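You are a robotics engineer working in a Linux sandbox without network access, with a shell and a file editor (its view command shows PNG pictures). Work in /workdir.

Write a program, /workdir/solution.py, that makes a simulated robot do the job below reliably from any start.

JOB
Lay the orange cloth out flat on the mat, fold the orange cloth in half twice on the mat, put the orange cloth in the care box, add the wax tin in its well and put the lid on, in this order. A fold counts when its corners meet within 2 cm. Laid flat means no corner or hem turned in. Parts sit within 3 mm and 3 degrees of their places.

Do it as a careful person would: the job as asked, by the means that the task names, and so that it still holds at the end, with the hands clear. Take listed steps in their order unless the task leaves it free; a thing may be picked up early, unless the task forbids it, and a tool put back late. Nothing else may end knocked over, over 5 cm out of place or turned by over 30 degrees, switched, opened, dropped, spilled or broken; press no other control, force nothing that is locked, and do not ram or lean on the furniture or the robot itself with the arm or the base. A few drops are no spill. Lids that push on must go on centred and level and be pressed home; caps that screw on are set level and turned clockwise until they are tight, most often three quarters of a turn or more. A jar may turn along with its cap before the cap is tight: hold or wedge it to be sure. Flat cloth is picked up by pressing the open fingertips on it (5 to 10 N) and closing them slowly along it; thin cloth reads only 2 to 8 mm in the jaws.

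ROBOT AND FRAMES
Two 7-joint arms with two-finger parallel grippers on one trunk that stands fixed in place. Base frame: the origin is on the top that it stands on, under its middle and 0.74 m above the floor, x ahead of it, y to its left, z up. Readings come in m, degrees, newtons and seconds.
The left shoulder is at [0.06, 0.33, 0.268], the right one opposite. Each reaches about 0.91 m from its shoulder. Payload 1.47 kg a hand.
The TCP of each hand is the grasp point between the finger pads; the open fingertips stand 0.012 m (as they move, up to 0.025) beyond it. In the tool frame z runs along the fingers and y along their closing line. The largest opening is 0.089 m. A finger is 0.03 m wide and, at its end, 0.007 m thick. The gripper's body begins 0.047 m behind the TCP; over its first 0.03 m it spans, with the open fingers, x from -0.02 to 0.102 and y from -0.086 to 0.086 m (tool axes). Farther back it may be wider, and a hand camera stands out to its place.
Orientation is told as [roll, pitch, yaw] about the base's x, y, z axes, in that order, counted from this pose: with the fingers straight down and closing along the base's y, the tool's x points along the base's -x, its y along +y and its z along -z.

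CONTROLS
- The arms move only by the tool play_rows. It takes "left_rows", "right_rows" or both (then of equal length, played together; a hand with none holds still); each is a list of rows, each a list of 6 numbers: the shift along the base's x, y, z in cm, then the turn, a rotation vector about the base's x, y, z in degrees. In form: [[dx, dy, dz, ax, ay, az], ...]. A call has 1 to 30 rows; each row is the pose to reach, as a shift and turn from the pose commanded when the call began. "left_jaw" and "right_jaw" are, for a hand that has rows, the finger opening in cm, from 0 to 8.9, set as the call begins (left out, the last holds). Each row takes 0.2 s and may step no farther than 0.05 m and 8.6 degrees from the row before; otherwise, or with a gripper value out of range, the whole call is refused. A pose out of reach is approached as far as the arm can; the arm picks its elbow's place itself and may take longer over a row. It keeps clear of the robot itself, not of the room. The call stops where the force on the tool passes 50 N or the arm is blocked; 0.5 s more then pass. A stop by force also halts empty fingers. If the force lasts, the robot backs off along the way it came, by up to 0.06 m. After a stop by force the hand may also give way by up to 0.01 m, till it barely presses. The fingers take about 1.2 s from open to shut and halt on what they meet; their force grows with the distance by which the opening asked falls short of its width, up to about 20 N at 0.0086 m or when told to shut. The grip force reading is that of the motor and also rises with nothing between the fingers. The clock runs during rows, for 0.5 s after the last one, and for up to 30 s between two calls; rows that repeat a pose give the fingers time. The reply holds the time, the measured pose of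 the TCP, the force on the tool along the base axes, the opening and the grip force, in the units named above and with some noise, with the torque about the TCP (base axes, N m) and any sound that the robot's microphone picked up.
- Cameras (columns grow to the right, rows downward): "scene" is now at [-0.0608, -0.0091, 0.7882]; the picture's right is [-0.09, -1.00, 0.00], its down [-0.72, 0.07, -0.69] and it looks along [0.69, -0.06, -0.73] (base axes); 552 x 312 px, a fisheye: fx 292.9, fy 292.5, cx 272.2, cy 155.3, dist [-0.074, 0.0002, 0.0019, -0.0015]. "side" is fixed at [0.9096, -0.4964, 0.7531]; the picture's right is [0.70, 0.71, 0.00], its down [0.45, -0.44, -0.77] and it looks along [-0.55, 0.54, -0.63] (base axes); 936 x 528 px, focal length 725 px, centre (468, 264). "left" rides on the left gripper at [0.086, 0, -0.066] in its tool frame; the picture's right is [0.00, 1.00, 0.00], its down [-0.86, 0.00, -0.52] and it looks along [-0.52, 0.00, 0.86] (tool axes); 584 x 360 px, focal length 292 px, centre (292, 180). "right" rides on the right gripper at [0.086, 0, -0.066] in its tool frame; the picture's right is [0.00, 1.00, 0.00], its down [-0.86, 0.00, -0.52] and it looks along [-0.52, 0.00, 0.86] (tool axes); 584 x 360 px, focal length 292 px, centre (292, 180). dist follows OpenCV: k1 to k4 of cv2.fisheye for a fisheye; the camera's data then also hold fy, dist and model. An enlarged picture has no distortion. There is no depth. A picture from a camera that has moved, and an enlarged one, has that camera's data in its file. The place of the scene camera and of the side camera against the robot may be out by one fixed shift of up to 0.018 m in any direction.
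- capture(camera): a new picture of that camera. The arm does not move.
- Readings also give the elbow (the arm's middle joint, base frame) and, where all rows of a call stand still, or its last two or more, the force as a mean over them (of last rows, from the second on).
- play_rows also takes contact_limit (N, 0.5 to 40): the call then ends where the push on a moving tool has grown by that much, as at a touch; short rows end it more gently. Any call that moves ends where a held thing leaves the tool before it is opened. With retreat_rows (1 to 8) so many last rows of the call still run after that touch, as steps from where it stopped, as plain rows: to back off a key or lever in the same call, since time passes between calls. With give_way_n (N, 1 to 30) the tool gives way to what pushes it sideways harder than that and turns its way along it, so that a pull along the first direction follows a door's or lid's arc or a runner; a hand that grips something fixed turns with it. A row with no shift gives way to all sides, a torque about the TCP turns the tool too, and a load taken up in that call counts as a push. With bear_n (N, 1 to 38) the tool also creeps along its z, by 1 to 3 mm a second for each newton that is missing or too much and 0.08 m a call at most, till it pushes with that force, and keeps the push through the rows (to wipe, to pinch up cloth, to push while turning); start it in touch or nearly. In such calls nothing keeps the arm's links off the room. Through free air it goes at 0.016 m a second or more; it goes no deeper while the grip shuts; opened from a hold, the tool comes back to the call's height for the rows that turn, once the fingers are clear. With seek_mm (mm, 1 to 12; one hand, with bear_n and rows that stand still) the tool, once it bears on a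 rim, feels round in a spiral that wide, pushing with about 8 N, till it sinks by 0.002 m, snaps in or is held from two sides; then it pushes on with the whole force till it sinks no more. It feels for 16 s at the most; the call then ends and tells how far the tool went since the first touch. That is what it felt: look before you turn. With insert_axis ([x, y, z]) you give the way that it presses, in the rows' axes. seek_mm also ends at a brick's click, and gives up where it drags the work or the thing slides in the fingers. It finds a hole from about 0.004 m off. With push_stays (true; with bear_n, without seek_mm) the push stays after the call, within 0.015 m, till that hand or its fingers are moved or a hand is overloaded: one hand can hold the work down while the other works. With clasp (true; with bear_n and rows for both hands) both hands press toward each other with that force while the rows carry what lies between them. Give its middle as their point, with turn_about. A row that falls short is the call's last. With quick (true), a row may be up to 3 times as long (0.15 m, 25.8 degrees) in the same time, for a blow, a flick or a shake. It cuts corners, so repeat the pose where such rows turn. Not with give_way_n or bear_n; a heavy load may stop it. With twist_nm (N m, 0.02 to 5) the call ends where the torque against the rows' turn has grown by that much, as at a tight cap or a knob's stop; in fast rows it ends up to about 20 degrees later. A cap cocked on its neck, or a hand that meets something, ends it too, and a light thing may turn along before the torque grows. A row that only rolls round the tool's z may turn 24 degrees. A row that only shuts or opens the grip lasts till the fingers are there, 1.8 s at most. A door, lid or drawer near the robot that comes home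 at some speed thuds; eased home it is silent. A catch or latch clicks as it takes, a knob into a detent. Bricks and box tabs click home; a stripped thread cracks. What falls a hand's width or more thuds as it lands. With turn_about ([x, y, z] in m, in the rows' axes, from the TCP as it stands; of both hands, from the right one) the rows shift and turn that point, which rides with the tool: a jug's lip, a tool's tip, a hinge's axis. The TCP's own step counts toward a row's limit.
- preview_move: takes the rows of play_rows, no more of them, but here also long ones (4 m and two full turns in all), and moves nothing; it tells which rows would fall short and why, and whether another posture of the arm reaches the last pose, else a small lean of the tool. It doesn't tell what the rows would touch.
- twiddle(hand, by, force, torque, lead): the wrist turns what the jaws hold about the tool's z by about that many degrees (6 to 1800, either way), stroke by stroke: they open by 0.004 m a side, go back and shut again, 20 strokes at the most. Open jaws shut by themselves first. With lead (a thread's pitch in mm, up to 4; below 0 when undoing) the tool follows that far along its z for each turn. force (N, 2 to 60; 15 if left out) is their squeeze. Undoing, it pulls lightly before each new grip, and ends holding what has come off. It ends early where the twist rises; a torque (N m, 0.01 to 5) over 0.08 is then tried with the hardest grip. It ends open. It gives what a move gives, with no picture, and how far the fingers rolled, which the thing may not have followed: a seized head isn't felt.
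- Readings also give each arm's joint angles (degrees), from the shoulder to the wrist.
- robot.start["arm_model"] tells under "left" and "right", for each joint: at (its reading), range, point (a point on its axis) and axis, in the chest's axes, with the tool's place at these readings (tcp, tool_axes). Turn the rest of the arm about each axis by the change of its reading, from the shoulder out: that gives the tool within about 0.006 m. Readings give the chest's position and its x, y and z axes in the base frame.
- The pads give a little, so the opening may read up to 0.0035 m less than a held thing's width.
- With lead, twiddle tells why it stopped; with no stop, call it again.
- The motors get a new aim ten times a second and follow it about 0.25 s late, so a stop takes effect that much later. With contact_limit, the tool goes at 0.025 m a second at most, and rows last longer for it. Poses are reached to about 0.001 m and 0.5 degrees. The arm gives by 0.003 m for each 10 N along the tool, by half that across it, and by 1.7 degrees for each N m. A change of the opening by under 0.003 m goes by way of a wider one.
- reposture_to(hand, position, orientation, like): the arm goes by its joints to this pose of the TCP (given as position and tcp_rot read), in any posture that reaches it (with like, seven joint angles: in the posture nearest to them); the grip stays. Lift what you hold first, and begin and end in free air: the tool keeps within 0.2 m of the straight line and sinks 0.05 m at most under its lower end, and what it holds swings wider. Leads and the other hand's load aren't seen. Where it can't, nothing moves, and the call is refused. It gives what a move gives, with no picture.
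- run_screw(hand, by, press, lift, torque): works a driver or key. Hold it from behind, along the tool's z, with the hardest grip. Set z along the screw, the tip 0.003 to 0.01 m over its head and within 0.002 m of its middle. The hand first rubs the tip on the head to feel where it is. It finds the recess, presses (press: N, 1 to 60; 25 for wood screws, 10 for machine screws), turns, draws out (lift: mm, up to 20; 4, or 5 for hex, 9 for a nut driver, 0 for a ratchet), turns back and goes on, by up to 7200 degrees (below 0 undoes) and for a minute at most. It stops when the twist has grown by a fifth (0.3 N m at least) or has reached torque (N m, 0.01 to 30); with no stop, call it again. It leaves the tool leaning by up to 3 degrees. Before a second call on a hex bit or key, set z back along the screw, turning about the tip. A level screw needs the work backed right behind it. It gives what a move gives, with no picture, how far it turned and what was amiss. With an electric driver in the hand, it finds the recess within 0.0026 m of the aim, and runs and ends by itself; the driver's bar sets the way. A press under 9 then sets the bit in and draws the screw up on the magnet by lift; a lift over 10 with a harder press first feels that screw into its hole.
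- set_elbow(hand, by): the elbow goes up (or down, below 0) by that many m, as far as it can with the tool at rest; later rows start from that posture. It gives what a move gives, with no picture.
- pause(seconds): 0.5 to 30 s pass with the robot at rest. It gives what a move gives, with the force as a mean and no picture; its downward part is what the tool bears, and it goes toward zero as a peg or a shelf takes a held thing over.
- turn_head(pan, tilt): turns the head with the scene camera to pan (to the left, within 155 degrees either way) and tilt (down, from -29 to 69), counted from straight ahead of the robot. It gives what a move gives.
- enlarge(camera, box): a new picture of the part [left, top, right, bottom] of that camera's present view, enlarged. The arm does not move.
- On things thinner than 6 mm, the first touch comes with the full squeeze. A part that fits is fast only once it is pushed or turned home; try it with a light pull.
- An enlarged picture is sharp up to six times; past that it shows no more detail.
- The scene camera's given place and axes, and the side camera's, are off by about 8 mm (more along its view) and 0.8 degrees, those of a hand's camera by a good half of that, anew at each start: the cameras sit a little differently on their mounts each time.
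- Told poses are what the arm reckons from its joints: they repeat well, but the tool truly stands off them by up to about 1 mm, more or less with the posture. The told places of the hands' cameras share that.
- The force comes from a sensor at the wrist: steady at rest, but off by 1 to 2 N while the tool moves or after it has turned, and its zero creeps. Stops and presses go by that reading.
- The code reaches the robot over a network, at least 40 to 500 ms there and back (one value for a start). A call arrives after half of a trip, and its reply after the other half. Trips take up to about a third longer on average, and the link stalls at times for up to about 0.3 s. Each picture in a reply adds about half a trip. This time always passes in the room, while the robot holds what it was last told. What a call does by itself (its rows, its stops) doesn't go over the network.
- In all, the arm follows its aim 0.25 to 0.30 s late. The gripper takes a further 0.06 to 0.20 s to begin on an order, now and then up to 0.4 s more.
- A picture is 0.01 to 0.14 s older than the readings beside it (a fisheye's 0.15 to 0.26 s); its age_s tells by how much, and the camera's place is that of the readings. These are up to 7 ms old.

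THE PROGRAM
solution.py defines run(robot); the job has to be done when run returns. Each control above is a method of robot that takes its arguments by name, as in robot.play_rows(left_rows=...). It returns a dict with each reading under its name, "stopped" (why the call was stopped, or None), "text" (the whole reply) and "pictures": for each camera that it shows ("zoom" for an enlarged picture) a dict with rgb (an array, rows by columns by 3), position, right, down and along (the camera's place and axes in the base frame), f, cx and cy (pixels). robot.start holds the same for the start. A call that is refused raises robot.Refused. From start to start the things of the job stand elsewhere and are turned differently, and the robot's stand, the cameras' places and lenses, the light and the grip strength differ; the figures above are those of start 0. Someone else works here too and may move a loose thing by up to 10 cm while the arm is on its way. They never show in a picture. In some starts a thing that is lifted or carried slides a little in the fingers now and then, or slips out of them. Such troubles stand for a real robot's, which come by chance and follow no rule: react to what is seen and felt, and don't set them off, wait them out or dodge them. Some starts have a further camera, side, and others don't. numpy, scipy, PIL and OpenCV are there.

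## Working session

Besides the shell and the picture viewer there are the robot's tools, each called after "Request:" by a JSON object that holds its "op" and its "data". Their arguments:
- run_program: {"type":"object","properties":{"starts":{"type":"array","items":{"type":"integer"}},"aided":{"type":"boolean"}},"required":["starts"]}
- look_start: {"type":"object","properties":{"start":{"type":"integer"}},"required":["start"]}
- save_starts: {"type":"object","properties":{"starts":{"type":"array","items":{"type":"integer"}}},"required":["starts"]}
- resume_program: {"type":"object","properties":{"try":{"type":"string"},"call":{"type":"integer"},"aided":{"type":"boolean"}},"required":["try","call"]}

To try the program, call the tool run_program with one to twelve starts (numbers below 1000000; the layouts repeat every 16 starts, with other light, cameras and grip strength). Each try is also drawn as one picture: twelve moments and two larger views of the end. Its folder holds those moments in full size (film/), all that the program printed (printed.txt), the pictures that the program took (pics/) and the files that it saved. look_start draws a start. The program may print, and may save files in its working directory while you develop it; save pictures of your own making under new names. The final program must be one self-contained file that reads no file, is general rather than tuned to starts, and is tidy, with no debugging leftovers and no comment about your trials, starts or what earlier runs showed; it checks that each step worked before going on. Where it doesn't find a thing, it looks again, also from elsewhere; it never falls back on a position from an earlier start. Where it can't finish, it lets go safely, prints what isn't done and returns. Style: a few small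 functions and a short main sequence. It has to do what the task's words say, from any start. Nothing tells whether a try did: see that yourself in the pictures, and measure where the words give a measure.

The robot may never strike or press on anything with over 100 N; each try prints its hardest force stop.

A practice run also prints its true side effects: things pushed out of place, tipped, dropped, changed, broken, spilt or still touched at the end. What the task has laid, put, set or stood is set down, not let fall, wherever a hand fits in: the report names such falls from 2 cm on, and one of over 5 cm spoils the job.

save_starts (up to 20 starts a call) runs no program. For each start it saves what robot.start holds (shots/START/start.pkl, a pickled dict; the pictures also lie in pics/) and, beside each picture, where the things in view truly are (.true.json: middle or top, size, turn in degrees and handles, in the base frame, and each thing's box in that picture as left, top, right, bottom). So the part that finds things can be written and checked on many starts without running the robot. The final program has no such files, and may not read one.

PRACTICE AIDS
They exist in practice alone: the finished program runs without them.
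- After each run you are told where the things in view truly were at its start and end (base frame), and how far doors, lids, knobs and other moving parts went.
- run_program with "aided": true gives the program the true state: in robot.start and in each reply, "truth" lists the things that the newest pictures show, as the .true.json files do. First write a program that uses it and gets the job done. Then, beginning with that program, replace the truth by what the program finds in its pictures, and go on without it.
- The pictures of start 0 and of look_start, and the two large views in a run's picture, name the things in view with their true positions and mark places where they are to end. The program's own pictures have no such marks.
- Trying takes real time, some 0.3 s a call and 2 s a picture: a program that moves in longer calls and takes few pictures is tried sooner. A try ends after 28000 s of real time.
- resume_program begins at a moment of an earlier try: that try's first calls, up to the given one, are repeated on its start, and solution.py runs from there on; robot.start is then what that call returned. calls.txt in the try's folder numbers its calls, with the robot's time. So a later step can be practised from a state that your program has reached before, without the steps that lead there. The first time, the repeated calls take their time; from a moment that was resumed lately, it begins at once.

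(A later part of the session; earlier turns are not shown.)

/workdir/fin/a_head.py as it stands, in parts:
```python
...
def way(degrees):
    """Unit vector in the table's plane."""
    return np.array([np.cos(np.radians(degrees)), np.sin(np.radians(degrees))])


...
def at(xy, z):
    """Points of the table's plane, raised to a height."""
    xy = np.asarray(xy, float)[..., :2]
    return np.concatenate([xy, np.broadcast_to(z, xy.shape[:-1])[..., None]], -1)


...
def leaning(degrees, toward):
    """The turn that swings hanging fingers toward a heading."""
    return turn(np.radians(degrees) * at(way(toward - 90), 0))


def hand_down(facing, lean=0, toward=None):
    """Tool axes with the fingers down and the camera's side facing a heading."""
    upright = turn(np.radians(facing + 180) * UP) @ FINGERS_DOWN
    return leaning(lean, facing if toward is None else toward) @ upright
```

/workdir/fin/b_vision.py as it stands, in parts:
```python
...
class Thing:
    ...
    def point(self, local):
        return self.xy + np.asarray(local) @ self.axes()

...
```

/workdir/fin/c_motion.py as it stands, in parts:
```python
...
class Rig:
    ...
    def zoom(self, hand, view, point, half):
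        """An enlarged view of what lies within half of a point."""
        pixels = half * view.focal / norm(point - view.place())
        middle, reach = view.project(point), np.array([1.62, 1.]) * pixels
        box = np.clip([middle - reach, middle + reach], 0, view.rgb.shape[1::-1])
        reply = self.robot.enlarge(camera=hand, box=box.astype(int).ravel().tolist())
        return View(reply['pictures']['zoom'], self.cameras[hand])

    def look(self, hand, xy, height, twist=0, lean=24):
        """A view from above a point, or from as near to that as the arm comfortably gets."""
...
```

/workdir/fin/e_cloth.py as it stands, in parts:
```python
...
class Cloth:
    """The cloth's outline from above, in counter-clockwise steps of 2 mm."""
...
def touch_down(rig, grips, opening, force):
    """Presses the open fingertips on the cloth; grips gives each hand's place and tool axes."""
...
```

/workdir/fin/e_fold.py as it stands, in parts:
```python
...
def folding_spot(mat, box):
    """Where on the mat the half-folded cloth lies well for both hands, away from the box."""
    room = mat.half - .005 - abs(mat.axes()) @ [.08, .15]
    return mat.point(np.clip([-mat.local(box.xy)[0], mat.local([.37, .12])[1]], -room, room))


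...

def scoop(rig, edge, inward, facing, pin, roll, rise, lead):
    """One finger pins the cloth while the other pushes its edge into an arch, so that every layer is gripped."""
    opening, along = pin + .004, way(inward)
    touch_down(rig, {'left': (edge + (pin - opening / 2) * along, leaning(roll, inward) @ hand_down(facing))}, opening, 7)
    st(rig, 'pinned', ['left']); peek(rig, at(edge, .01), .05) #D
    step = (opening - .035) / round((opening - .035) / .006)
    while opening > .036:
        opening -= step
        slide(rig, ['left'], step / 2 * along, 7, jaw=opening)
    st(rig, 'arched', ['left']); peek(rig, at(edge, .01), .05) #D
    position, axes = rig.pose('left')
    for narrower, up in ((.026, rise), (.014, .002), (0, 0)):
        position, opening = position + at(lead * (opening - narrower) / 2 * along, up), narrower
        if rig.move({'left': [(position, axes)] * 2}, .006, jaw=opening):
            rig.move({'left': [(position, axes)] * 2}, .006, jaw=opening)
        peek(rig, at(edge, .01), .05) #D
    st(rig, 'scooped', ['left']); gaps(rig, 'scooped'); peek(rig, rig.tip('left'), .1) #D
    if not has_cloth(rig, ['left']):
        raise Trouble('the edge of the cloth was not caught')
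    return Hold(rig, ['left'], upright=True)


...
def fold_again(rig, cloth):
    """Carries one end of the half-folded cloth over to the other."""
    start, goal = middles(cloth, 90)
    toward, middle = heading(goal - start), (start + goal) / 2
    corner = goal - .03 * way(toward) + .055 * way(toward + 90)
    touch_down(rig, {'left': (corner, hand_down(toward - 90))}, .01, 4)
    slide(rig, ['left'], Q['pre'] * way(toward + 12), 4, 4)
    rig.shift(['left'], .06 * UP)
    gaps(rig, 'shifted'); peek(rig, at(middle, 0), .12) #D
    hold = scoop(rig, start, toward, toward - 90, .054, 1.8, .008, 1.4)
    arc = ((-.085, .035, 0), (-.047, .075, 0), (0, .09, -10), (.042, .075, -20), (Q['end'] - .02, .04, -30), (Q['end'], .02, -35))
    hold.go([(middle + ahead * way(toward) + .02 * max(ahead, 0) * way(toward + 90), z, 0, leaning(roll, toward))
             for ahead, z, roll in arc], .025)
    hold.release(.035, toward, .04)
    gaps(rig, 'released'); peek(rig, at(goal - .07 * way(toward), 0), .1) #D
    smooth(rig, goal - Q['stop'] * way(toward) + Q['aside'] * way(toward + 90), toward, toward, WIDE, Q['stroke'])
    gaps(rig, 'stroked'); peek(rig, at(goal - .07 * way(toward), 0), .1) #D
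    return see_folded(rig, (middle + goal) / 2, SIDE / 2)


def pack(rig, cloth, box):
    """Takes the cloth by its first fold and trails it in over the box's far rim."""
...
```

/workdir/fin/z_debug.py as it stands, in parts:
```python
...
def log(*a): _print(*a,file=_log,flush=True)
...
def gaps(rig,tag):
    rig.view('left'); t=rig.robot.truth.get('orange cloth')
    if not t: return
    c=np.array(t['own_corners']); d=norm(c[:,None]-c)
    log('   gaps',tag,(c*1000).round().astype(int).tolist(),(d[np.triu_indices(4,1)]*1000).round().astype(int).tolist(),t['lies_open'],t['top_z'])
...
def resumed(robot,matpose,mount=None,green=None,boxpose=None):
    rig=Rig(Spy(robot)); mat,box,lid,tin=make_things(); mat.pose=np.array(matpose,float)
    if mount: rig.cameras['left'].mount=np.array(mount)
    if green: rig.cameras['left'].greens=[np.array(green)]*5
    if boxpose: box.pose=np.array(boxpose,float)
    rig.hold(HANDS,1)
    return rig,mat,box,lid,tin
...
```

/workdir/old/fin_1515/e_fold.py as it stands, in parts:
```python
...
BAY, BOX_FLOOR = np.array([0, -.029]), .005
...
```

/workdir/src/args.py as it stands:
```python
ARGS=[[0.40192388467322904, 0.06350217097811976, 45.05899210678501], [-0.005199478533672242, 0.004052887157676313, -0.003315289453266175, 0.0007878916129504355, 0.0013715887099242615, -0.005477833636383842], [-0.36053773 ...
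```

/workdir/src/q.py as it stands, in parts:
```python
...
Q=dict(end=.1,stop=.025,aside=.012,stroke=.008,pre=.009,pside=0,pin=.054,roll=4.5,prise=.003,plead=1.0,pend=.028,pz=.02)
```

```bash
cd /workdir; cat fin/d_find.py fin/f_parts.py fin/z_debug.py; cat src/x1.py mkx.sh
```

```text
# ---------------------------------------------------------------- finding things

PARKED = {'left': (np.array([.33, .45, .3]), hand_down(20)), 'right': (np.array([.3, -.45, .3]), hand_down(-20))}
PARKED_JOINTS = [0, -42, 0, 140, 0, 83, 0]
WORK_AREA = np.array([.35, .15]), .7


def other(hand):
    return HANDS[hand == 'left']


def park(rig, hand):
    """Takes a hand out of the way and unwinds its arm if that has got into an odd posture."""
    position, axes = PARKED[hand]
    if norm(rig.position(hand) - position) > .02:
        with suppress(Trouble):
            rig.travel({hand: PARKED[hand]})
    if abs(np.subtract(rig.state[hand + '_joint angles'], PARKED_JOINTS)).max() > 100:
        log('   REPOSTURE', hand, rig.state[hand + '_joint angles']) #D
        angles = Rotation.from_matrix(axes @ FINGERS_DOWN).as_euler('xyz', degrees=True)
        rig.state = rig.robot.reposture_to(hand=hand, position=position.tolist(), orientation=angles.tolist(), like=PARKED_JOINTS)
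    rig.expect({hand: PARKED[hand]})


def look_at(rig, xy, height):
    """A view of a place, by the left hand wherever that gets there easily."""
    hand = 'left' if xy[1] > -.04 or xy[1] > -.12 and xy[0] > .3 else 'right'
    park(rig, other(hand))
    close = norm(xy - SHOULDER[hand]) < .25 and height < .4
    return rig.look(hand, xy, height, lean=0 if close else 25)


def sweep(rig, hand, sides=(80, 15, -45), radius=.35):
    """Views of the table from high above, round the hand's shoulder."""
    park(rig, other(hand))
    sign = 1 if hand == 'left' else -1
    return [rig.look(hand, SHOULDER[hand] + radius * way(sign * side), .55) for side in sides]


def wide_searches(rig):
    """Ever more views of the table, for as long as the caller asks for them."""
    views = []
    for hand, sides, radius in (('left', (80, 15, -45), .35), ('right', (20, -35), .3), ('left', (-30, 10, 50), .5)):
        views += sweep(rig, hand, sides, radius)
        yield views


def face_front(mat, views):
    """Turns the mat's frame so that its -y side is the one at the table's edge."""
    grid = Map(mat.xy, .5, .01, 0)
    table, local = grid.blend(views, 'table', 0), mat.local(grid.points)
    beyond = [table[local @ way(side - 90) > .23].mean() + (way(mat.yaw + side - 90)[0] < 0) for side in (0, 90, 180, 270)]
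    mat.pose[2] = wrap(mat.yaw + 90 * np.argmin(beyond))


def turn_by_print(thing, view, side):
    """Turns the thing's frame so that its end with the most print lies on that side along y."""
    x, y = np.meshgrid(np.arange(-.07, .07, .001), np.arange(.055, .1, .001))
    grey = view.rgb.mean(2).astype(np.float32)
    ink = [sample(cv2.blur(grey, (9, 9)) - grey, view.project(at(thing.point(np.dstack([x, end * y])), thing.top))).std()
           for end in (side, -side)]
    log('   print', thing.name, ink) #D
    thing.pose[2] = wrap(thing.yaw + 180 * (ink[1] > ink[0]))


def survey(rig, mat, box, loose):
    """Finds the mat and the box, calibrates the left camera, and notes roughly where the loose things are."""
    for views in wide_searches(rig):
        if locate(mat, views, *WORK_AREA) > .65:
            break
    else:
        raise Trouble('the mat was not found')
    park(rig, 'right')
    spot = SHOULDER['left'] + max(.33, norm(mat.xy - SHOULDER['left'])) * unit(mat.xy - SHOULDER['left'])
    views = views + [rig.look('left', spot, .5, -65), rig.look('left', spot, .45, 65)]
    refine([mat], [view for view in views if view.camera is rig.cameras['left']], calibrate=True)
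    face_front(mat, views)
    for thing in (box, *loose):
        locate(thing, views, *WORK_AREA)
    turn_by_print(box, find(rig, box), 1)
    box.yaws = box.yaw + np.arange(-30, 31, 3)


def sight(thing, view):
    """Fits the thing to one view, about the place where it was last seen; tells whether it is there."""
    known, tried = thing.pose.copy(), []
    fits = [(refine([thing], [view]), thing.pose)]
    while len(tried) < 3 and locate(thing, [view], known[:2], .17 + norm(thing.half), tried) > .55:
        tried.append(thing.xy)
        fits.append((refine([thing], [view]), thing.pose))
    log('   sight', thing.name, [('%.2f' % a, b) for a, b in fits]) #D
    share, pose = max(fits, key=lambda fit: fit[0])
    seen = share > (.5 if thing.round else .72)
    thing.pose = pose if seen else known
    return seen


def find(rig, thing):
    """Measures the thing from straight above, searching the table if it is not where it was last seen."""
    searches, tried = wide_searches(rig), []
    for _ in range(6):
        expected = thing.xy
        view = look_at(rig, expected, .3 if thing.round else .43)
        if not sight(thing, view):
            tried.append(expected)
            if locate(thing, next(searches, [view]), *WORK_AREA, tried) < .5:
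                thing.pose[:2] = tried.pop(0)
        elif norm(thing.xy - expected) < .04:
            log('   found', thing.name, thing.pose - true_pose(rig, thing)) #D
            return view
    raise Trouble(f'the {thing.name} was not found')


# ---------------------------------------------------------------- tin and lid

WELL = np.array([.0673, .0963])
TIN_WIDTH, TIN_GRIP, TIN_ROLL = .046, .01, 20
KNOB_TOP, KNOB_WIDTH, PLUG_DEPTH = .039, .03, .006


def in_reach(hand, pose):
    return (.175 < stretch(hand, *pose) < .62
            and abs(wrap(split(pose[1])[0] - bearing(hand, pose[0]))) < 140)


def is_clear(rig, hand, pose):
    """Whether the arm gets down to a pose without meeting the robot itself."""
    rotation = np.degrees(swing(rig.axes(hand), pose[1]))
    rows = [[*100 * (pose[0] + rise * UP - rig.position(hand)), *rotation] for rise in (.12, 0)]
    return 'every row is in reach' in rig.robot.preview_move(**{hand + '_rows': np.round(rows, 2).tolist()})['text']


def grasps(hand, tip, width, pitches):
    """Poses of the tool that close level on an upright round thing, the plainest first."""
    for pitch, twist in product(pitches, (0, -30, 30, -60, 60, -90, 90)):
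        pose = tip_pose(tip, hand_down(bearing(hand, tip) + twist, pitch), width)
        if in_reach(hand, pose):
            yield pose


def pitches(most):
    return sorted(range(-most, most + 1, 5), key=abs)


def holds(rig, hand, width):
    return -.007 < rig.opening(hand) - width < .004


def take(rig, hand, thing, pose, width):
    """Grips the thing at a pose, after a last look at a small one."""
    rig.travel({hand: (pose[0] + .1 * UP, pose[1])}, WIDE)
    if thing.round:
        seen = thing.xy
        if not sight(thing, rig.view(hand)) or norm(thing.xy - seen) > .015:
            raise Trouble(f'the {thing.name} has been moved')
        log('   last look', thing.xy - seen, thing.pose - true_pose(rig, thing)) #D
        pose = pose[0] + at(thing.xy - seen, 0), pose[1]
    blocked = (rig.move({hand: [(pose[0] + .035 * UP, pose[1])]}, .03, jaw=width + .03)
               or rig.move({hand: [pose]}, .01, contact_limit=8))
    if not blocked:
        rig.hold([hand], 2, jaw=width + .004)
        rig.hold([hand], 4, jaw=0)
    st(rig, 'took', [hand]); truth(rig, thing) #D
    if blocked or not holds(rig, hand, width):
        raise Trouble(f'the {thing.name} was not caught')


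def carry(rig, hand, thing, foot, goal, obstacles):
    """Takes a held thing to above a pose, keeping it as low as the things on the way allow."""
    level, width, arc = rig.position(hand)[2] - foot + .017, rig.opening(hand), rig.arc(hand, *goal)

    def raised(position, axes):
        need = max(other.top - max(other.distance(position) - norm(thing.half) - .03, 0) / 2 for other in obstacles)
        return at(position, level + max(need, 0)), axes
    stop = rig.move({hand: [raised(*arc(share)) for share in np.linspace(0, 1, 12)]}, .035)
    st(rig, 'carried', [hand]); truth(rig, thing) #D
    if stop or abs(rig.opening(hand) - width) > .004:
        raise Trouble(f'the {thing.name} did not stay in the hand')


def set_down(rig, hand, pose):
    """Lowers a held thing to a pose, the last part by feel; returns how far above that it stopped."""
    rig.move({hand: [(pose[0] + .018 * UP, pose[1])]}, .02)
    rig.move({hand: [pose]}, .004, contact_limit=4)
    return rig.position(hand)[2] - pose[0][2]


def put_on_mat(rig, hand, thing, pose, mat, obstacles, foot):
    """Stands a thing, which was gripped at a pose while its foot was at that height, on the mat."""
    spot = mat.xy + .06 * unit(SHOULDER['right'] - mat.xy)
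    spin = turn(np.radians(bearing(hand, spot) - bearing(hand, thing.xy)) * UP)
    goal = at(spot, -.006) + spin @ (pose[0] - at(thing.xy, foot)), spin @ pose[1]
    carry(rig, hand, thing, foot, goal, obstacles)
    set_down(rig, hand, goal)
    let_go(rig, [hand], .07)
    thing.pose[:2] = spot


def rub_home(rig, home, force):
    """Presses on a part and rubs it round in growing circles until the fingertips are down at a height."""
    for radius in (0, .002, .0035, .006):
        if radius:
            circle = [[*100 * radius * way(side), 0, 0, 0, 0] for side in range(0, 361, 30)]
            rig.command({'left': circle + [STILL]}, bear_n=force)
        press(rig, ['left'], force)
        log('   rub', radius, '%.4f' % (rig.tip('left')[2] - home), rig.force('left')) #D
        if rig.tip('left')[2] < home + .002:
            return rig.tip('left')[2] > home - .003
    return False


def press_home(rig, top, facing, force):
    """Presses on a part with the shut fingers; tells whether its top is down where it belongs."""
    axes = leaned('left', top, hand_down(facing))
    rig.travel({'left': tip_pose(top + .06 * UP, axes)}, 0)
    rig.hold(['left'], 2)
    set_down(rig, 'left', tip_pose(top, axes))
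    seated = rub_home(rig, top[2], force)
    rig.shift(['left'], .1 * UP)
    return seated


def well_pose(box, pitch):
    """The pose that holds the tin in its well, rolled so that the outer finger clears the box's wall."""
    roll = leaning(TIN_ROLL, box.yaw)
    foot = at(box.point(WELL - [.0014, 0]), BOX_FLOOR + .002 + TIN_WIDTH / 2 * np.sin(np.radians(TIN_ROLL)))
    return tip_pose(foot + roll @ UP * (.032 - TIN_GRIP), roll @ hand_down(box.yaw - 90, pitch), TIN_WIDTH)


def fetch_tin(rig, tin, box, lid, mat):
    """Takes the tin to its well, or to the mat if no grip serves for the well; tells whether it is at the well."""
    hand = 'left' if tin.xy[1] > .02 or mat.distance(tin.xy) == 0 else 'right'
    park(rig, other(hand))
    raised = min(box.distance(tin.xy), lid.distance(tin.xy)) == 0
    foot = mat.top * (mat.distance(tin.xy) == 0) + .01 * raised
    tip = at(tin.xy, foot + tin.top - TIN_GRIP)
    direct = ((pose, well_pose(box, pitch)) for pitch in pitches(25) if in_reach('left', well_pose(box, pitch))
              for pose in grasps(hand, tip, TIN_WIDTH, [pitch]) if hand == 'left' and not raised)
    relayed = ((pose, None) for pose in grasps(hand, tip - .006 * UP, TIN_WIDTH, pitches(45)))
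    pose, goal = next((plan for plan in chain(direct, relayed) if is_clear(rig, hand, plan[0])), (None, None))
    if pose is None:
        raise Trouble('the wax tin is out of reach')
    log('   tin plan', hand, split(pose[1]), goal is not None) #D
    take(rig, hand, tin, pose, TIN_WIDTH)
    if goal is None:
        put_on_mat(rig, hand, tin, pose, mat, [box, lid], foot)
        return False
    carry(rig, hand, tin, foot, goal, [box, lid])
    short = set_down(rig, hand, goal)
    st(rig, 'tin down %.4f' % short, ['left']); truth(rig, tin, box); sidezoom(rig, goal[0], .06) #D
    rig.hold([hand], 3, jaw=TIN_WIDTH + .005)
    truth(rig, tin, box) #D
    rig.shift([hand], -.03 * goal[1][:, 2], .07 * UP - .03 * goal[1][:, 2], step=.02)
    tin.pose[:2] = box.point(WELL)
    return True


def put_tin(rig, tin, box, lid, mat):
    """Stands the tin in its well and presses it home."""
    find(rig, box)
    for _ in range(3):
        find(rig, tin)
        if norm(tin.xy - box.point(WELL)) < .02 or fetch_tin(rig, tin, box, lid, mat):
            break
    else:
        raise Trouble('the wax tin did not get to its well')
    seated = press_home(rig, at(tin.xy, BOX_FLOOR + tin.top), box.yaw - 90, 5)
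    truth(rig, tin, box) #D
    if not seated:
        raise Trouble('the wax tin does not sit in its well')


def lid_plans(lid, box, foot):
    """Grips on the knob from which the lid can be turned and set on the box, as (cost, grip, goal)."""
    spin, tip = turn(np.radians(box.yaw - lid.yaw) * UP), foot + (KNOB_TOP - .02) * UP
    for pitch, twist in product(pitches(30), range(-135, 136, 15)):
        pose = tip_pose(tip, hand_down(bearing('left', tip) + twist, pitch), KNOB_WIDTH)
        goal = at(box.xy, box.top - PLUG_DEPTH) + spin @ (pose[0] - foot), spin @ pose[1]
        if in_reach('left', pose) and in_reach('left', goal):
            yield abs(pitch) + .05 * max(abs(twist), abs(wrap(split(goal[1])[0] - bearing('left', box.xy)))), pose, goal


def put_lid(rig, lid, box, mat):
    """Sets the lid on the box and presses it home; if it does not go in, it is laid on the mat."""
    find(rig, box)
    turn_by_print(lid, find(rig, lid), -1)
    foot, knob = at(lid.xy, mat.top * (mat.distance(lid.xy) == 0)), at(box.xy, box.top - PLUG_DEPTH + KNOB_TOP)
    _, pose, goal = min(lid_plans(lid, box, foot), key=lambda plan: plan[0], default=(0, None, None))
    if pose is None:
        raise Trouble('the lid is out of reach')
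    log('   lid plan', split(pose[1]), split(goal[1]), lid.pose - true_pose(rig, lid), box.pose - true_pose(rig, box)) #D
    take(rig, 'left', lid, pose, KNOB_WIDTH)
    carry(rig, 'left', lid, foot[2], goal, [box])
    short = set_down(rig, 'left', goal)
    st(rig, 'lid down %.4f' % short, ['left']); truth(rig, lid, box); sidezoom(rig, goal[0], .13) #D
    rub_home(rig, knob[2] - .02, 6)
    let_go(rig, ['left'], .06)
    truth(rig, lid, box) #D
    if not press_home(rig, knob, box.yaw - 90, 6):
        take(rig, 'left', lid, goal, KNOB_WIDTH)
        lid.pose = box.pose.copy()
        put_on_mat(rig, 'left', lid, goal, mat, [box], box.top - PLUG_DEPTH)
        raise Trouble('the lid did not go on')
    truth(rig, lid, box) #D



# ======== debug wrapper (not part of the final program)
import pickle
np.set_printoptions(precision=4, suppress=True, linewidth=160)
_log=open('log.txt','w'); _tr=open('trace.txt','w'); _print=print
def log(*a): _print(*a,file=_log,flush=True)
class Spy:
    def __init__(s,robot): s.r=robot; s.start=robot.start; s.Refused=robot.Refused; s.truth={}; s.take(robot.start); s.n=0; s.clock=0
    def take(s,r):
        for t in r.get('truth') or []: s.truth[t['name']+('' if 'centre' in t else '_top')]=t
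    def __getattr__(s,name):
        f=getattr(s.r,name)
        def g(**k):
            r=f(**k); s.n+=1; s.take(r)
            if 'left_position' in r and name not in('capture','enlarge','preview_move'):
                s.clock=r['clock']; _tr.write('%.1f '%r['clock']+' | '.join('%s %s F%s o%s q%s'%tuple(r[h+k] for k in ('_position','_tcp_rot','_contact_force','_opening','_joint angles')) for h in HANDS)+' #%d\n'%s.n); _tr.flush()
            if r.get('stopped'): log('   STOP #%d'%s.n,r['clock'],r['stopped'][:130])
            return r
        return g
def sidezoom(rig,p,half=.07,cam='side'):
    if 'side' not in rig.robot.start['pictures'] and not hasattr(rig,'sp'):
        try: rig.sp=rig.robot.capture(camera='side')['pictures']['side']
        except Exception: return
    sp=rig.sp if hasattr(rig,'sp') else rig.robot.start['pictures']['side']
    d=np.array(p,float)-sp['position']; z=d@sp['along']; c=np.array([d@sp['right'],d@sp['down']])*sp['f']/z+[sp['cx'],sp['cy']]; k=half*sp['f']/z
    try: rig.robot.enlarge(camera='side',box=[int(v) for v in (max(0,c[0]-k*1.77),max(0,c[1]-k),min(935,c[0]+k*1.77),min(527,c[1]+k))])
    except Exception as e: log('zoom refused')
def st(rig,tag,hs=HANDS): log('  ',tag,*['%s F%s o=%.4f'%(rig.tip(h),rig.state[h+'_contact_force'],rig.opening(h)) for h in hs],'t',rig.state['clock'],'#',rig.robot.n)
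def true_pose(rig,thing):
    t=rig.robot.truth.get({'mat':'mat_top','lid':'box lid'}.get(thing.name,thing.name))
    if not t: return np.zeros(3)
    return np.r_[t.get('centre',t.get('top'))[:2],t['yaw']]
_N=[0]
def own(rig,tag=''):
    t=rig.robot.truth.get('orange cloth')
    if not t: return None
    c=np.array(t['own_corners']); log('   own',tag,t['own_corners'],t['lies_open'],t['top_z']); return c
def dbg(rig,cloth,grips,w,txt,half=.27):
    g=Map(cloth.middle,half,.001,.005); im=np.ascontiguousarray(g.draw(cloth.view,cloth.view.rgb)[::-1,::-1].transpose(1,0,2))
    I=lambda p:tuple((g.size-1-g.pixel(p)[::-1]).round().astype(int).tolist())
    for t,a,_ in cloth.tips(): cv2.putText(im,'%d'%a,I(t),0,.6,(255,255,255),2)
    log('#%d call %d t %.0f'%(_N[0],rig.robot.n,rig.state['clock']),txt,'share %.3f'%cloth.share); c=own(rig)
    if cloth.share>.2: q=cloth.quad(); log('   quad',norm(q-np.roll(q,1,0)),norm(q[:,None]-cloth.outline).min(1))
    if c is not None:
        for k,p in enumerate(c): cv2.circle(im,I(p),6,(0,255,255),2)
    for h,(p,R) in grips.items():
        x,y=unit(R[:2,0]),unit(R[:2,1])
        for sg in (-1,1): cv2.line(im,I(p+sg*y*(w/2+.0035)-x*.015),I(p+sg*y*(w/2+.0035)+x*.015),(255,0,255) if h=='left' else (60,120,255),6)
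    cv2.putText(im,txt,(5,g.size-10),0,1.3,(255,255,0),3)
    cv2.imwrite('dbg_%02d.png'%_N[0],im[...,::-1]); _N[0]+=1
def quick(robot):
    rig=Rig(Spy(robot)); mat,box,lid,tin=make_things()
    views=survey(rig,mat,[box,lid,tin]); log('mat',mat.pose.tolist(),rig.cameras['left'].mount.tolist(),rig.cameras['left'].greens[0].tolist(),'box',box.pose.tolist(),'lid',lid.pose.tolist(),'tin',tin.pose.tolist())
    return rig,mat,box,lid,tin,views
def gaps(rig,tag):
    rig.view('left'); t=rig.robot.truth.get('orange cloth')
    if not t: return
    c=np.array(t['own_corners']); d=norm(c[:,None]-c)
    log('   gaps',tag,(c*1000).round().astype(int).tolist(),(d[np.triu_indices(4,1)]*1000).round().astype(int).tolist(),t['lies_open'],t['top_z'])
def peek(rig,p,half=.12):
    if PEEK: sidezoom(rig,p,half)
PEEK=True
def resumed(robot,matpose,mount=None,green=None,boxpose=None):
    rig=Rig(Spy(robot)); mat,box,lid,tin=make_things(); mat.pose=np.array(matpose,float)
    if mount: rig.cameras['left'].mount=np.array(mount)
    if green: rig.cameras['left'].greens=[np.array(green)]*5
    if boxpose: box.pose=np.array(boxpose,float)
    rig.hold(HANDS,1)
    return rig,mat,box,lid,tin
def truth(rig,thing,box=None):
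    rig.view('left'); T=rig.robot.truth; t=T.get({'lid':'box lid'}.get(thing.name,thing.name))
    if not t: return
    txt=''
    if box is not None and 'care box' in T:
        b=T['care box']; txt='in box %s yaw %.1f'%(np.array([way(b['yaw']),way(b['yaw']+90)])@(np.array(t['centre'][:2])-b['centre'][:2])-(WELL if thing.round else 0),wrap(t['yaw']-b['yaw']))
    log('      true',{k:v for k,v in t.items() if k not in('box','name','handles')},txt)
def hung(rig): rig.view('left'); own(rig,'hung')
def run(robot):
    rig,mat,box,lid,tin=resumed(robot,*ARGS[:4])
    cloth=Cloth(rig.view('left'),folding_spot(mat,box))
    hems, fold = middles(cloth, 0); inward=heading(hems-fold); gaps(rig,'FOLD2')
    hold = scoop(rig, fold + Q['pside'] * way(inward - 90), inward, inward - 90, Q['pin'], Q['roll'], Q['prise'], Q['plead'])
    hold.go([(hold.middle, z, 0, LEVEL) for z in (.04, .19)], .035)
    st(rig, 'hang', ['left']); gaps(rig, 'hang'); peek(rig, rig.tip('left') - .04 * UP, .1)
#!/bin/bash
# mkx.sh RUN_startN experiment.py : builds a resume experiment with that run's calibration
python3 - "$1" <<'P'
import re,sys,json
m=[l for l in open('/workdir/runs/%s/log.txt'%sys.argv[1]) if l.startswith('mat ')][0]
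open('/workdir/src/args.py','w').write('ARGS=%r\n'%[json.loads(x) for x in re.findall(r'\[[^\]]*\]',m)])
P
./mk.sh fin/a_head.py fin/b_vision.py fin/c_motion.py fin/d_find.py fin/e_cloth.py fin/e_fold.py fin/f_parts.py fin/z_debug.py src/args.py src/q.py $2
```

```bash
cd /workdir; cat dbg.py corners.py; python3 corners.py 057 2>&1 | cut -c1-220 | head -80
```

```text
import sys,cv2,glob,os,numpy as np
# usage: dbg.py runprefix size [pattern] [starts]
pre=sys.argv[1]; S=int(sys.argv[2]); pat=sys.argv[3] if len(sys.argv)>3 else 'dbg_*.png'
ds=sorted(glob.glob(f'/workdir/runs/{pre}_start*'),key=lambda d:int(d.split('start')[-1]))
if len(sys.argv)>4: ds=[d for d in ds if d.split('start')[-1] in sys.argv[4].split(',')]
rows=[]
for d in ds:
    ims=[cv2.resize(cv2.imread(f),(S,S),interpolation=cv2.INTER_AREA) for p in pat.split(',') for f in sorted(glob.glob(d+'/'+p))]
    if ims: cv2.putText(ims[0],d.split('start')[-1],(3,18),0,.6,(0,255,255),2); rows.append(ims)
per=max(1,1950//S); lines=[[]]
for r in rows:
    if lines[-1] and len(lines[-1])+len(r)>per: lines.append([])
    for im in r:
        if len(lines[-1])==per: lines.append([])
        lines[-1].append(im)
n=max(len(l) for l in lines)
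cv2.imwrite('/workdir/tmp/m.png',np.vstack([np.hstack(l+[np.zeros((S,S,3),np.uint8)]*(n-len(l))) for l in lines]))
import sys,glob,re,json,numpy as np
np.set_printoptions(linewidth=200)
for d in sorted(glob.glob('runs/%s_*'%sys.argv[1]),key=lambda s:int(s.split('start')[1])):
    L=open(d+'/log.txt').read().splitlines(); print('==',d)
    yaw=45; b=[.661,.2654,45]; order=None
    for l in L:
        if l.startswith('mat '): b=json.loads(l.split(' box ')[1].split(' lid ')[0]); yaw=b[2]
        if 'scooped [' in l and 'gaps' not in l: print('   ',l.strip()[:90])
        m=re.match(r'\s+gaps (\w+) (\[\[.*\]\]) (\[.*\]) (\S+) (\S+)',l)
        if not m: continue
        tag=m.group(1); c=np.array(json.loads(m.group(2)),float); g=json.loads(m.group(3))
        if tag=='FOLD1' or order is None:
            st=np.argsort(c[:,1]); a,b_=st[:2],st[2:]
            # layer order in the finished quarter, bottom to top
            lo=b_[np.argmin(c[b_,2]+1e-3*c[b_,0])]; hi=b_[b_!=lo][0]
            adj=[k for k in a if (k-lo)%2==1][0]
            order=[lo,hi,a[a!=adj][0],adj]
        c=c[order if len(sys.argv)<3 else [int(k) for k in sys.argv[2]]]
        if tag in('down','laid','PACKED'):
            t=np.radians(yaw); u=np.array([np.cos(t),np.sin(t)]); v=np.array([u[1],-u[0]]); bay=np.array(b[:2])*1000+29*v
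            c=np.c_[(c[:,:2]-bay)@v,(c[:,:2]-bay)@u,c[:,2]]
        print('  %-9s'%tag,' '.join('(%4d %4d %3d)'%tuple(p) for p in c),'max',max(g) if max(g)<150 else sorted(g)[1],m.group(4),m.group(5))
== runs/057_start7
  FOLD1     ( 295  213   5) ( 295  210   8) ( 296  -84   9) ( 295  -82   4) max 5 0.53 0.01
  shifted   ( 294  213   4) ( 296  216   6) ( 293  -79   8) ( 295  -82   4) max 5 0.52 0.021
    scooped [ 0.3667 -0.027   0.0136] F[0.3, -0.3, 0.9] o=0.0055 t 272.4 # 108
  scooped   ( 294  213   4) ( 296  214   6) ( 310  -60  14) ( 314  -53   5) max 12 0.46 0.04
  released  ( 294  213   4) ( 296  214   5) ( 291  215   6) ( 298  206  19) max 17 0.28 0.019
  stroked   ( 294  213   4) ( 296  214   5) ( 291  216   6) ( 297  214  10) max 7 0.27 0.019
  FOLD2     ( 294  213   4) ( 296  214   5) ( 291  216   6) ( 297  214  10) max 7 0.27 0.019
    scooped [0.3861 0.1426 0.015 ] F[-2.0, -1.0, 5.2] o=0.0080 t 325.8 # 137
  scooped   ( 295  213   4) ( 295  215   6) ( 291  217   7) ( 297  215  10) max 7 0.2 0.043
  hang      ( 386  206  70) ( 383  216  84) ( 366  215  85) ( 357  218 102) max 45 0.08 0.216
  down      (  34   65  41) (  28   52  57) (  27   59  61) (  16   59  61) max 27 0.14 0.073
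  laid      (  34   65  42) (  30   52  59) (  -7   60  23) (  -8   63  13) max 61 0.21 0.059
  PACKED    (  34   65  42) (  31   52  59) (  -6   62  22) (  -7   64  14) max 61 0.21 0.059
  FOLD1     ( 296  209   4) ( 299  212   4) ( 296  -81   4) ( 298  -88   8) max 8 0.53 0.01
  shifted   ( 296  215   5) ( 298  212   4) ( 296  -81   4) ( 294  -83   7) max 4 0.53 0.011
    scooped [ 0.3691 -0.0276  0.0145] F[-0.6, 1.5, 4.3] o=0.0048 t 677.2 # 283
  scooped   ( 297  211   5) ( 298  212   4) ( 334  -52   5) ( 319  -70  37) max 40 0.47 0.038
  released  ( 296  212   5) ( 298  212   4) ( 319  177  33) ( 295  209  17) max 50 0.28 0.033
  stroked   ( 296  212   5) ( 298  212   4) ( 324  194  27) ( 294  212   9) max 40 0.28 0.03
  FOLD2     ( 296  212   5) ( 298  212   4) ( 324  194  27) ( 294  212   9) max 40 0.28 0.03
    scooped [0.3871 0.1387 0.0155] F[-0.8, -0.3, 3.7] o=0.0048 t 729.0 # 312
  scooped   ( 296  212   5) ( 298  212   4) ( 318  196  24) ( 292  211   9) max 34 0.25 0.041
  hang      ( 349  140   4) ( 347  138   4) ( 371  169  88) ( 409  207  82) max 121 0.13 0.215
  down      (  39  139  32) (  30  147  21) (  27   61  45) (  34   61  50) max 91 0.23 0.074
  laid      (  40  136  29) (  32  143  17) (  26   67  42) (  33   67  46) max 82 0.24 0.075
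  PACKED    (  40  136  29) (  32  143  17) (  26   67  42) (  33   67  46) max 82 0.24 0.075
== runs/057_start11
  FOLD1     ( 301  287   4) ( 302  286  11) ( 302   -8   7) ( 302   -7   5) max 7 0.53 0.011
  shifted   ( 301  287   4) ( 302  292  10) ( 300   -3   7) ( 302   -7   6) max 8 0.52 0.02
    scooped [0.3762 0.0464 0.0155] F[0.7, -2.4, 2.6] o=0.0061 t 529.9 # 237
  scooped   ( 301  287   4) ( 300  282  10) ( 330    4  14) ( 329    9  13) max 8 0.45 0.034
  released  ( 301  287   4) ( 300  286   9) ( 297  288  11) ( 297  271  13) max 19 0.28 0.028
  stroked   ( 301  287   4) ( 300  286   7) ( 297  291   9) ( 297  279  11) max 12 0.28 0.019
  FOLD2     ( 301  287   4) ( 300  286   7) ( 297  291   9) ( 297  279  11) max 12 0.28 0.019
    scooped [0.3936 0.2139 0.0141] F[0.9, -0.2, 1.3] o=0.0050 t 574.3 # 268
  scooped   ( 301  287   4) ( 300  286   7) ( 296  289   9) ( 294  278  10) max 13 0.26 0.037
  hang      ( 355  219   4) ( 354  230   4) ( 392  268  70) ( 374  278  87) max 104 0.14 0.207
  down      ( -74   55   6) ( -74   27   6) (  60   81   6) (  88   61   6) max 34 0.22 0.07
  laid      ( -75   55   6) ( -76   29   6) (  62   82   6) (  89   61   7) max 34 0.25 0.068
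  PACKED    ( -75   55   6) ( -76   29   6) (  62   82   6) (  89   61   7) max 34 0.25 0.068
== runs/057_start14
  FOLD1     ( 295  213   4) ( 296  207   7) ( 296  -89   5) ( 297  -83   4) max 7 0.53 0.024
  shifted   ( 295  213   4) ( 296  214   7) ( 291  -82   5) ( 297  -83   4) max 6 0.52 0.023
    scooped [ 0.3691 -0.03    0.0149] F[0.2, -0.2, 0.5] o=0.0137 t 287.3 # 131
  scooped   ( 295  213   4) ( 296  211   7) ( 313  -68  38) ( 334  -50  31) max 29 0.47 0.043
  released  ( 295  213   4) ( 296  212   7) ( 290  197   9) ( 314  186  11) max 34 0.28 0.027
  stroked   ( 295  213   4) ( 296  212   7) ( 288  198   8) ( 306  197  10) max 20 0.28 0.023
  FOLD2     ( 295  213   4) ( 296  212   7) ( 288  198   8) ( 306  197  10) max 20 0.28 0.023
    scooped [0.3891 0.1355 0.0138] F[0.3, -0.1, 0.2] o=0.0080 t 331.7 # 160
  scooped   ( 295  213   4) ( 283  209   7) ( 275  196   7) ( 287  190  10) max 26 0.22 0.036
  hang      ( 391  201  65) ( 387  204  70) ( 373  200  75) ( 373  188  82) max 28 0.09 0.211
  down      (  63   84   6) (  67   82   9) (  65   80  11) (  53   75  12) max 16 0.22 0.046
  laid      (  63   86   6) (  68   83   9) (  66   81  11) (  53   78  12) max 16 0.27 0.023
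  PACKED    (  63   86   6) (  68   83   9) (  66   81  11) (  53   78  12) max 16 0.27 0.023
== runs/057_start15
  FOLD1     ( 308  292   4) ( 300  284  11) ( 304   -9   8) ( 302   -5   5) max 13 0.53 0.017
  shifted   ( 308  292   4) ( 301  292  12) ( 302   -4   7) ( 302   -5   5) max 11 0.51 0.015
    scooped [0.3739 0.0464 0.0142] F[0.2, 0.8, 1.0] o=0.0024 t 611.4 # 256
  scooped   ( 308  292   4) ( 302  286  11) ( 323   10  30) ( 326   13  20) max 11 0.47 0.037
  released  ( 308  292   4) ( 302  287   9) ( 315  287   9) ( 285  130   7) max 10 0.33 0.039
  stroked   ( 308  292   4) ( 302  287  10) ( 315  294   9) ( 282  133   5) max 10 0.33 0.04
  FOLD2     ( 308  292   4) ( 302  287  10) ( 315  294   9) ( 282  133   5) max 10 0.33 0.04
== runs/057_start16
  FOLD1     ( 299  209   4) ( 297  198   5) ( 298  -91  19) ( 316  -78  19) max 22 0.52 0.022
  shifted   ( 299  209   4) ( 297  206   5) ( 295  -88  15) ( 313  -75  16) max 22 0.52 0.019
    scooped [ 0.3699 -0.0316  0.0133] F[1.3, -1.7, 1.6] o=0.0043 t 589.7 # 255
  scooped   ( 299  209   4) ( 297  202   5) ( 328  -49  51) ( 343  -37  36) max 24 0.43 0.065
  released  ( 299  209   4) ( 296  202   5) ( 313  216   7) ( 331  192  10) max 37 0.28 0.034
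  stroked   ( 299  209   4) ( 296  203   5) ( 307  218   7) ( 327  201  10) max 31 0.26 0.031
  FOLD2     ( 299  209   4) ( 296  203   5) ( 307  218   7) ( 327  201  10) max 31 0.26 0.031
    scooped [0.3904 0.1409 0.0165] F[0.5, -0.3, 5.6] o=0.0072 t 635.2 # 284
  scooped   ( 299  209   4) ( 296  203   5) ( 303  217   7) ( 324  198  10) max 29 0.21 0.048
  hang      ( 385  193  66) ( 382  192  73) ( 367  213  88) ( 374  185  95) max 35 0.09 0.219
  down      (  72   81   6) (  73   77   8) (  92   65  20) (  67   60  12) max 29 0.21 0.054
  laid      (  73   81   6) (  74   78   8) (  92   66  20) (  67   61  12) max 28 0.27 0.032
  PACKED    (  73   81   6) (  74   78   8) (  92   66  20) (  67   61  12) max 28 0.27 0.032
== runs/057_start17
  FOLD1     ( 297  213   7) ( 295  208   8) ( 301  -86   6) ( 296  -83   4) max 6 0.54 0.011
  shifted   ( 296  213   4) ( 296  215   5) ( 298  -81   7) ( 296  -83   4) max 4 0.54 0.012
```

```bash
cd /workdir; cat fin/b_vision.py; cat tinv.py | head -30
```

```text
# ---------------------------------------------------------------- pictures

# Colours as log(red/green), log(blue/green) against the table's own colour: middle and spread.
TINTS = {'table': ((0., 0.), (.11, .15)), 'mat': ((.15, .38), (.12, .15)),
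         'wood': ((.35, .08), (.13, .2)), 'brass': ((.5, -.9), (.22, .55))}


def chroma(rgb):
    smooth = cv2.GaussianBlur(rgb.astype(np.float32), (0, 0), .8) + 2
    return np.log(smooth[..., [0, 2]] / smooth[..., [1]])


def sample(image, uv):
    uv = np.asarray(uv, np.float32) - .5
    return cv2.remap(image, uv[..., 0], uv[..., 1], cv2.INTER_LINEAR)


class Camera:
    """What is learnt about a hand camera: the error of its mount and its colour cast."""

    def __init__(self):
        self.mount = np.zeros(6)
        self.greens = []

    def balance(self, rgb):
        tint = chroma(rgb).reshape(-1, 2)
        green = tint[(tint < -.12).all(1)]
        if len(green) > .1 * len(tint) and len(self.greens) < 5:
            self.greens.append(np.median(green, 0))
        return np.median(self.greens, 0) if self.greens else np.array([-.3, -.23])


class View:
    """One picture of a hand camera."""

    def __init__(self, picture, camera):
        self.rgb, self.camera = picture['rgb'], camera
        self.focal, self.middle = picture['f'], np.array([picture['cx'], picture['cy']])
        self.told_place = np.array(picture['position'])
        self.told_axes = np.array([picture[k] for k in ('right', 'down', 'along')])
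        self.tint = chroma(self.rgb) - camera.balance(self.rgb).astype(np.float32)
        rows, columns = np.indices(self.rgb.shape[:2])
        across, down = (columns - self.middle[0]) / self.focal, (rows - self.middle[1]) / self.focal
        self.clear = ((down < .15) | (abs(across) < .33)).astype(np.float32)

    def place(self):
        return self.told_place + self.camera.mount[3:] @ self.told_axes

    def axes(self):
        return turn(self.camera.mount[:3]) @ self.told_axes

    def project(self, points):
        local = (points - self.place()) @ self.axes().T
        return self.middle + self.focal * local[..., :2] / np.maximum(local[..., 2:], 1e-3)

    def like(self, colour):
        """How much each pixel looks like that colour, from 0 to 1."""
        middle, spread = TINTS[colour]
        return np.exp(-(((self.tint - middle) / spread) ** 2).sum(-1) ** 2).astype(np.float32)


class Map:
    """A square grid on a level plane; columns run along x, rows along y."""

    def __init__(self, middle, half, cell, z):
        self.origin, self.cell = np.asarray(middle, float) - half, cell
        self.size = int(2 * half / cell)
        self.points = at(self.xy(np.dstack(np.indices((self.size, self.size))[::-1])), z)

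    def xy(self, pixel):
        return self.origin + np.asarray(pixel) * self.cell

    def pixel(self, xy):
        return (np.asarray(xy)[..., :2] - self.origin) / self.cell

    def draw(self, view, image):
        return sample(image, view.project(self.points))

    def blend(self, views, colour, unseen):
        total, weight = .01 * unseen, .01
        for view in views:
            steep = ((view.place()[2] / norm(self.points - view.place())) ** 8).astype(np.float32)
            seen = self.draw(view, view.clear) * steep
            total, weight = total + seen * self.draw(view, view.like(colour)), weight + seen
        return total / weight


class Thing:
    """A rigid thing with an upright outline, at x, y and a turn in degrees."""

    def __init__(self, name, colour, size, foot, top, pattern, round=False):
        self.name, self.colour, self.foot, self.top = name, colour, foot, top
        self.half, self.pattern, self.round = np.array(size) / 2, pattern, round
        self.pose, self.yaws = np.zeros(3), [0] if round else range(0, 360, 3)

    @property
    def xy(self):
        return self.pose[:2].copy()

    @property
    def yaw(self):
        return self.pose[2]

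    def axes(self):
        return np.array([way(self.yaw), way(self.yaw + 90)])

    def point(self, local):
        return self.xy + np.asarray(local) @ self.axes()

    def local(self, xy):
        return (np.asarray(xy)[..., :2] - self.xy) @ self.axes().T

    def distance(self, xy):
        """How far a point lies outside the thing."""
        return norm(np.maximum(abs(self.local(xy)) - self.half, 0))

    def outline(self):
        """Points round the outline and their outward directions, in the thing's own axes."""
        if self.round:
            outward = way(np.arange(0, 360, 6)).T
            return outward * self.half, outward
        outward = np.repeat(way(np.arange(0, 360, 90)).T, 20, 0)
        along = np.tile(np.linspace(-.92, .92, 20), 4)[:, None] * outward[:, ::-1]
        return (outward + along) * self.half, outward


def locate(thing, views, middle, half, avoid=()):
    """Sets the thing roughly where its pattern of colours fits best; returns the fit, up to 1."""
    grid = Map(middle, half, .005, thing.top)
    layers = {part[0]: grid.blend(views, part[0], .3) for part in thing.pattern}
    free = np.ones((grid.size, grid.size), bool)
    for place in avoid:
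        free &= norm(grid.points[..., :2] - place) > .05
    reach = int((norm(thing.half) + .03) / grid.cell)
    offsets = (np.dstack(np.indices((2 * reach + 1,) * 2)[::-1]) - reach) * grid.cell
    best = -1
    for yaw in thing.yaws:
        local, score = offsets @ np.array([way(yaw), way(yaw + 90)]).T, free
        for colour, wanted, inside in thing.pattern:
            kernel = inside(local[..., 0], local[..., 1]).astype(np.float32)
            share = cv2.filter2D(layers[colour], -1, kernel / kernel.sum(), borderType=cv2.BORDER_CONSTANT)
            score = score * (share if wanted else 1 - share)
        if score.max() > best:
            best = score.max()
            thing.pose = np.r_[grid.xy(np.unravel_index(score.argmax(), score.shape)[::-1]), yaw]
    return max(best, 0) ** (1 / len(thing.pattern))


def edges(thing, view, reach):
    """Finds the thing's silhouette within reach pixels of where it is expected."""
    local, outward = thing.outline()
    outward, xy = outward @ thing.axes(), thing.point(local)
    z = np.where(((view.place()[:2] - xy) * outward).sum(1) > 0, thing.foot, thing.top)
    uv = view.project(at(xy, z))
    along = unit(view.project(at(xy + .001 * outward[:, ::-1] * [-1, 1], z)) - uv + 1e-9)
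    normal = along[:, ::-1] * [-1, 1]
    steps = np.arange(-reach - 2.5, reach + 2.6, .5)
    lines = uv[:, None] + steps[:, None] * normal[:, None]
    colour, like = sample(view.rgb.astype(np.float32), lines), sample(np.minimum(4 * view.like(thing.colour), 1), lines)
    change = norm(colour[:, 7:-3] - colour[:, 3:-7])
    score = change * np.clip(like[:, :-10] - like[:, 10:], 0, 1)
    peak = abs(steps[5:-5] - steps[5:-5][score.argmax(1)][:, None]) <= 1.5
    weight = peak * change ** 4 + 1e-9
    found = uv + normal * ((weight * steps[5:-5]).sum(1) / weight.sum(1))[:, None]
    good = (score.max(1) > 8) & (sample(view.clear, lines).min(1) > .9)
    return local[good], z[good], found[good], normal[good]


def refine(things, views, calibrate=False):
    """Fits the things, and on request the camera's mount, to the edges seen; returns the share that fits."""
    camera = views[0].camera
    for reach in (12, 6, 3, 2):
        hits = [(thing, view, *edges(thing, view, reach)) for thing in things for view in views]
        start = np.concatenate([thing.pose for thing in things] + [camera.mount] * calibrate)
        scale = np.r_[[.01, .01, 3.] * len(things), [.008] * 6 * calibrate]

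        def misses(step):
            values = start + step * scale
            for k, thing in enumerate(things):
                thing.pose = values[3 * k:3 * k + 3]
            if calibrate:
                camera.mount = values[-6:]
            return np.concatenate([((view.project(at(thing.point(local), z)) - found) * normal).sum(1)
                                   for thing, view, local, z, found, normal in hits] + [.3 * step])

        fit = least_squares(misses, np.zeros(len(start)), loss='cauchy', f_scale=reach / 5)
        left = misses(fit.x)[:-len(start)]
    return (abs(left) < 1.4).sum() / sum(len(thing.outline()[0]) for thing in things)


def patch(x0, x1, y0, y1):
    return lambda x, y: (x > x0) & (x < x1) & (y > y0) & (y < y1)


def band(half_x, half_y, width):
    return lambda x, y: abs(np.maximum(abs(x) - half_x, abs(y) - half_y) - width / 2) < width / 2


def make_things():
    mat = Thing('mat', 'mat', (.39, .39), 0, .003, [
        ('mat', True, patch(-.19, .19, -.19, .19)),
        ('table', True, band(.195, .195, .015)), ('table', False, band(.17, .17, .02))])
    box = Thing('care box', 'wood', (.211, .262), 0, .056, [
        ('wood', True, band(.095, .121, .01)), ('wood', True, patch(-.105, .105, .121, .131)),
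        ('mat', False, patch(-.1, .1, -.125, .06)), ('wood', False, patch(-.085, .055, .075, .115)),
        ('table', False, patch(-.1, .1, -.125, .06)), ('table', False, patch(-.095, .095, .07, .13)),
        ('wood', False, band(.11, .135, .02))])
    lid = Thing('lid', 'wood', (.211, .262), .005, .013, [
        ('wood', True, patch(-.085, .085, -.11, .11)), ('wood', True, band(.085, .11, .02)),
        ('wood', False, band(.107, .133, .015))])
    tin = Thing('wax tin', 'brass', (.046, .046), .032, .032, [
        ('brass', True, lambda x, y: np.hypot(x, y) < .021),
        ('brass', False, lambda x, y: abs(np.hypot(x, y) - .04) < .008)], round=True)
    return mat, box, lid, tin


import sys,json,glob,re
def log(*a): print(*a)
exec(open('fin/a_head.py').read()+open('fin/b_vision.py').read()+open('fin/c_motion.py').read()+open('fin/d_find.py').read())
np.set_printoptions(precision=4,suppress=True)
from tools import montage
def load(f,cam):
    j=json.load(open(f[:-4]+'.json')); j['rgb']=cv2.imread(f)[...,::-1].copy(); return View(j,cam)
def camera(d):
    L=open(d+'/log.txt').read(); cam=Camera()
    m=[l for l in L.splitlines() if l.startswith('mat ')][0]; lists=[json.loads(x) for x in re.findall(r'\[[^\]]*\]',m)]; cam.mount=np.array(lists[1]); cam.greens=[np.array(lists[2])]*5
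    return cam,lists
if __name__=='__main__':
  for d in sorted(glob.glob('runs/057_*')):
    cam,lists=camera(d); fs=[f for f in sorted(glob.glob(d+'/pics/*_left.png')) for j in [json.load(open(f[:-4]+'.json'))] if abs(j['position'][2]-.43)<.005 and norm(np.array(j['position'][:2])-lists[3][:2])<.1]
    print(d)
    for f in (fs[0],fs[-1]):
        box=make_things()[1]; box.pose=np.array(lists[3])+[.03,-.02,0]; box.yaws=box.yaw+np.arange(-30,31,3); v=load(f,cam); sight(box,v)
        if f==fs[0]: turn_by_print(box,v,1)
  d='runs/057_start28'; cam,_=camera(d); ims=[]
  for f in sorted(glob.glob(d+'/pics/*_left.png')):
    j=json.load(open(f[:-4]+'.json'))
    if j['position'][2]<.25 and norm(np.array(j['position'][:2])-[.3,.02])<.1 and int(f.split('/')[-1][:3])>378:
        v=load(f,cam); tin=make_things()[3]; tin.pose[:2]=.259,.078; sight(tin,v); ims+=[v.rgb,(v.like('brass')*255).astype(np.uint8)]; break
  montage(ims,2,'tmp/m.png')
```

```bash
cd /workdir; python3 - <<'P'
import re
s=open('fin/e_fold.py').read()
s=s.replace("""def scoop(rig, edge, inward, facing, pin, roll, rise, lead):
    \"\"\"One finger pins the cloth while the other pushes its edge into an arch, so that every layer is gripped.\"\"\"
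    opening, along = pin + .004, way(inward)
    touch_down(rig, {'left': (edge + (pin - opening / 2) * along, leaning(roll, inward) @ hand_down(facing))}, opening, 7)
""","""def scoop(rig, edge, inward, roll, rise, lead):
    \"\"\"One finger pins the cloth while the other pushes its edge into an arch, so that every layer is gripped.\"\"\"
    opening, along = .058, way(inward)
    touch_down(rig, {'left': (edge + .025 * along, leaning(roll, inward) @ hand_down(inward - 90))}, opening, 7)
""")
s=s.replace("scoop(rig, start, toward, toward - 90, .054, 1.8, .008, 1.4)","scoop(rig, start, toward, 1.8, .008, 1.4)")
s=s.replace("scoop(rig, fold + Q['pside'] * way(inward - 90), inward, inward - 90, Q['pin'], Q['roll'], Q['prise'], Q['plead'])","scoop(rig, fold + Q['pside'] * way(inward - 90), inward, Q['roll'], Q['prise'], Q['plead'])")
open('fin/e_fold.py','w').write(s)
P
cat > src/x1.py <<'P'
def run(robot):
    rig,mat,box,lid,tin=resumed(robot,*ARGS[:4])
    box.yaws = box.yaw + np.arange(-30, 31, 3)
    view=rig.view('left'); cloth=Cloth(view,folding_spot(mat,box)); gaps(rig,'FOLD2')
    rig.zoom('left',view,at(cloth.middle,.01),.1)
    view=rig.look('left',cloth.middle,.3); rig.zoom('left',view,at(cloth.middle,.01),.1)
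    try: pack(rig,cloth,box)
    except Trouble as t: log('TROUBLE',t)
    view=rig.view('left'); rig.zoom('left',view,at(box.point(BAY),.01),.115)
P
echo "PEEK=False" >> src/q.py; cat src/q.py; ./mkx.sh 057_start18 src/x1.py
```

```text
MOVES=20
Q=dict(end=.1,stop=.025,aside=.012,stroke=.008,pre=.009,pside=0,pin=.054,roll=4.5,prise=.003,plead=1.0,pend=.028,pz=.02)
PEEK=False
18:33:48
```

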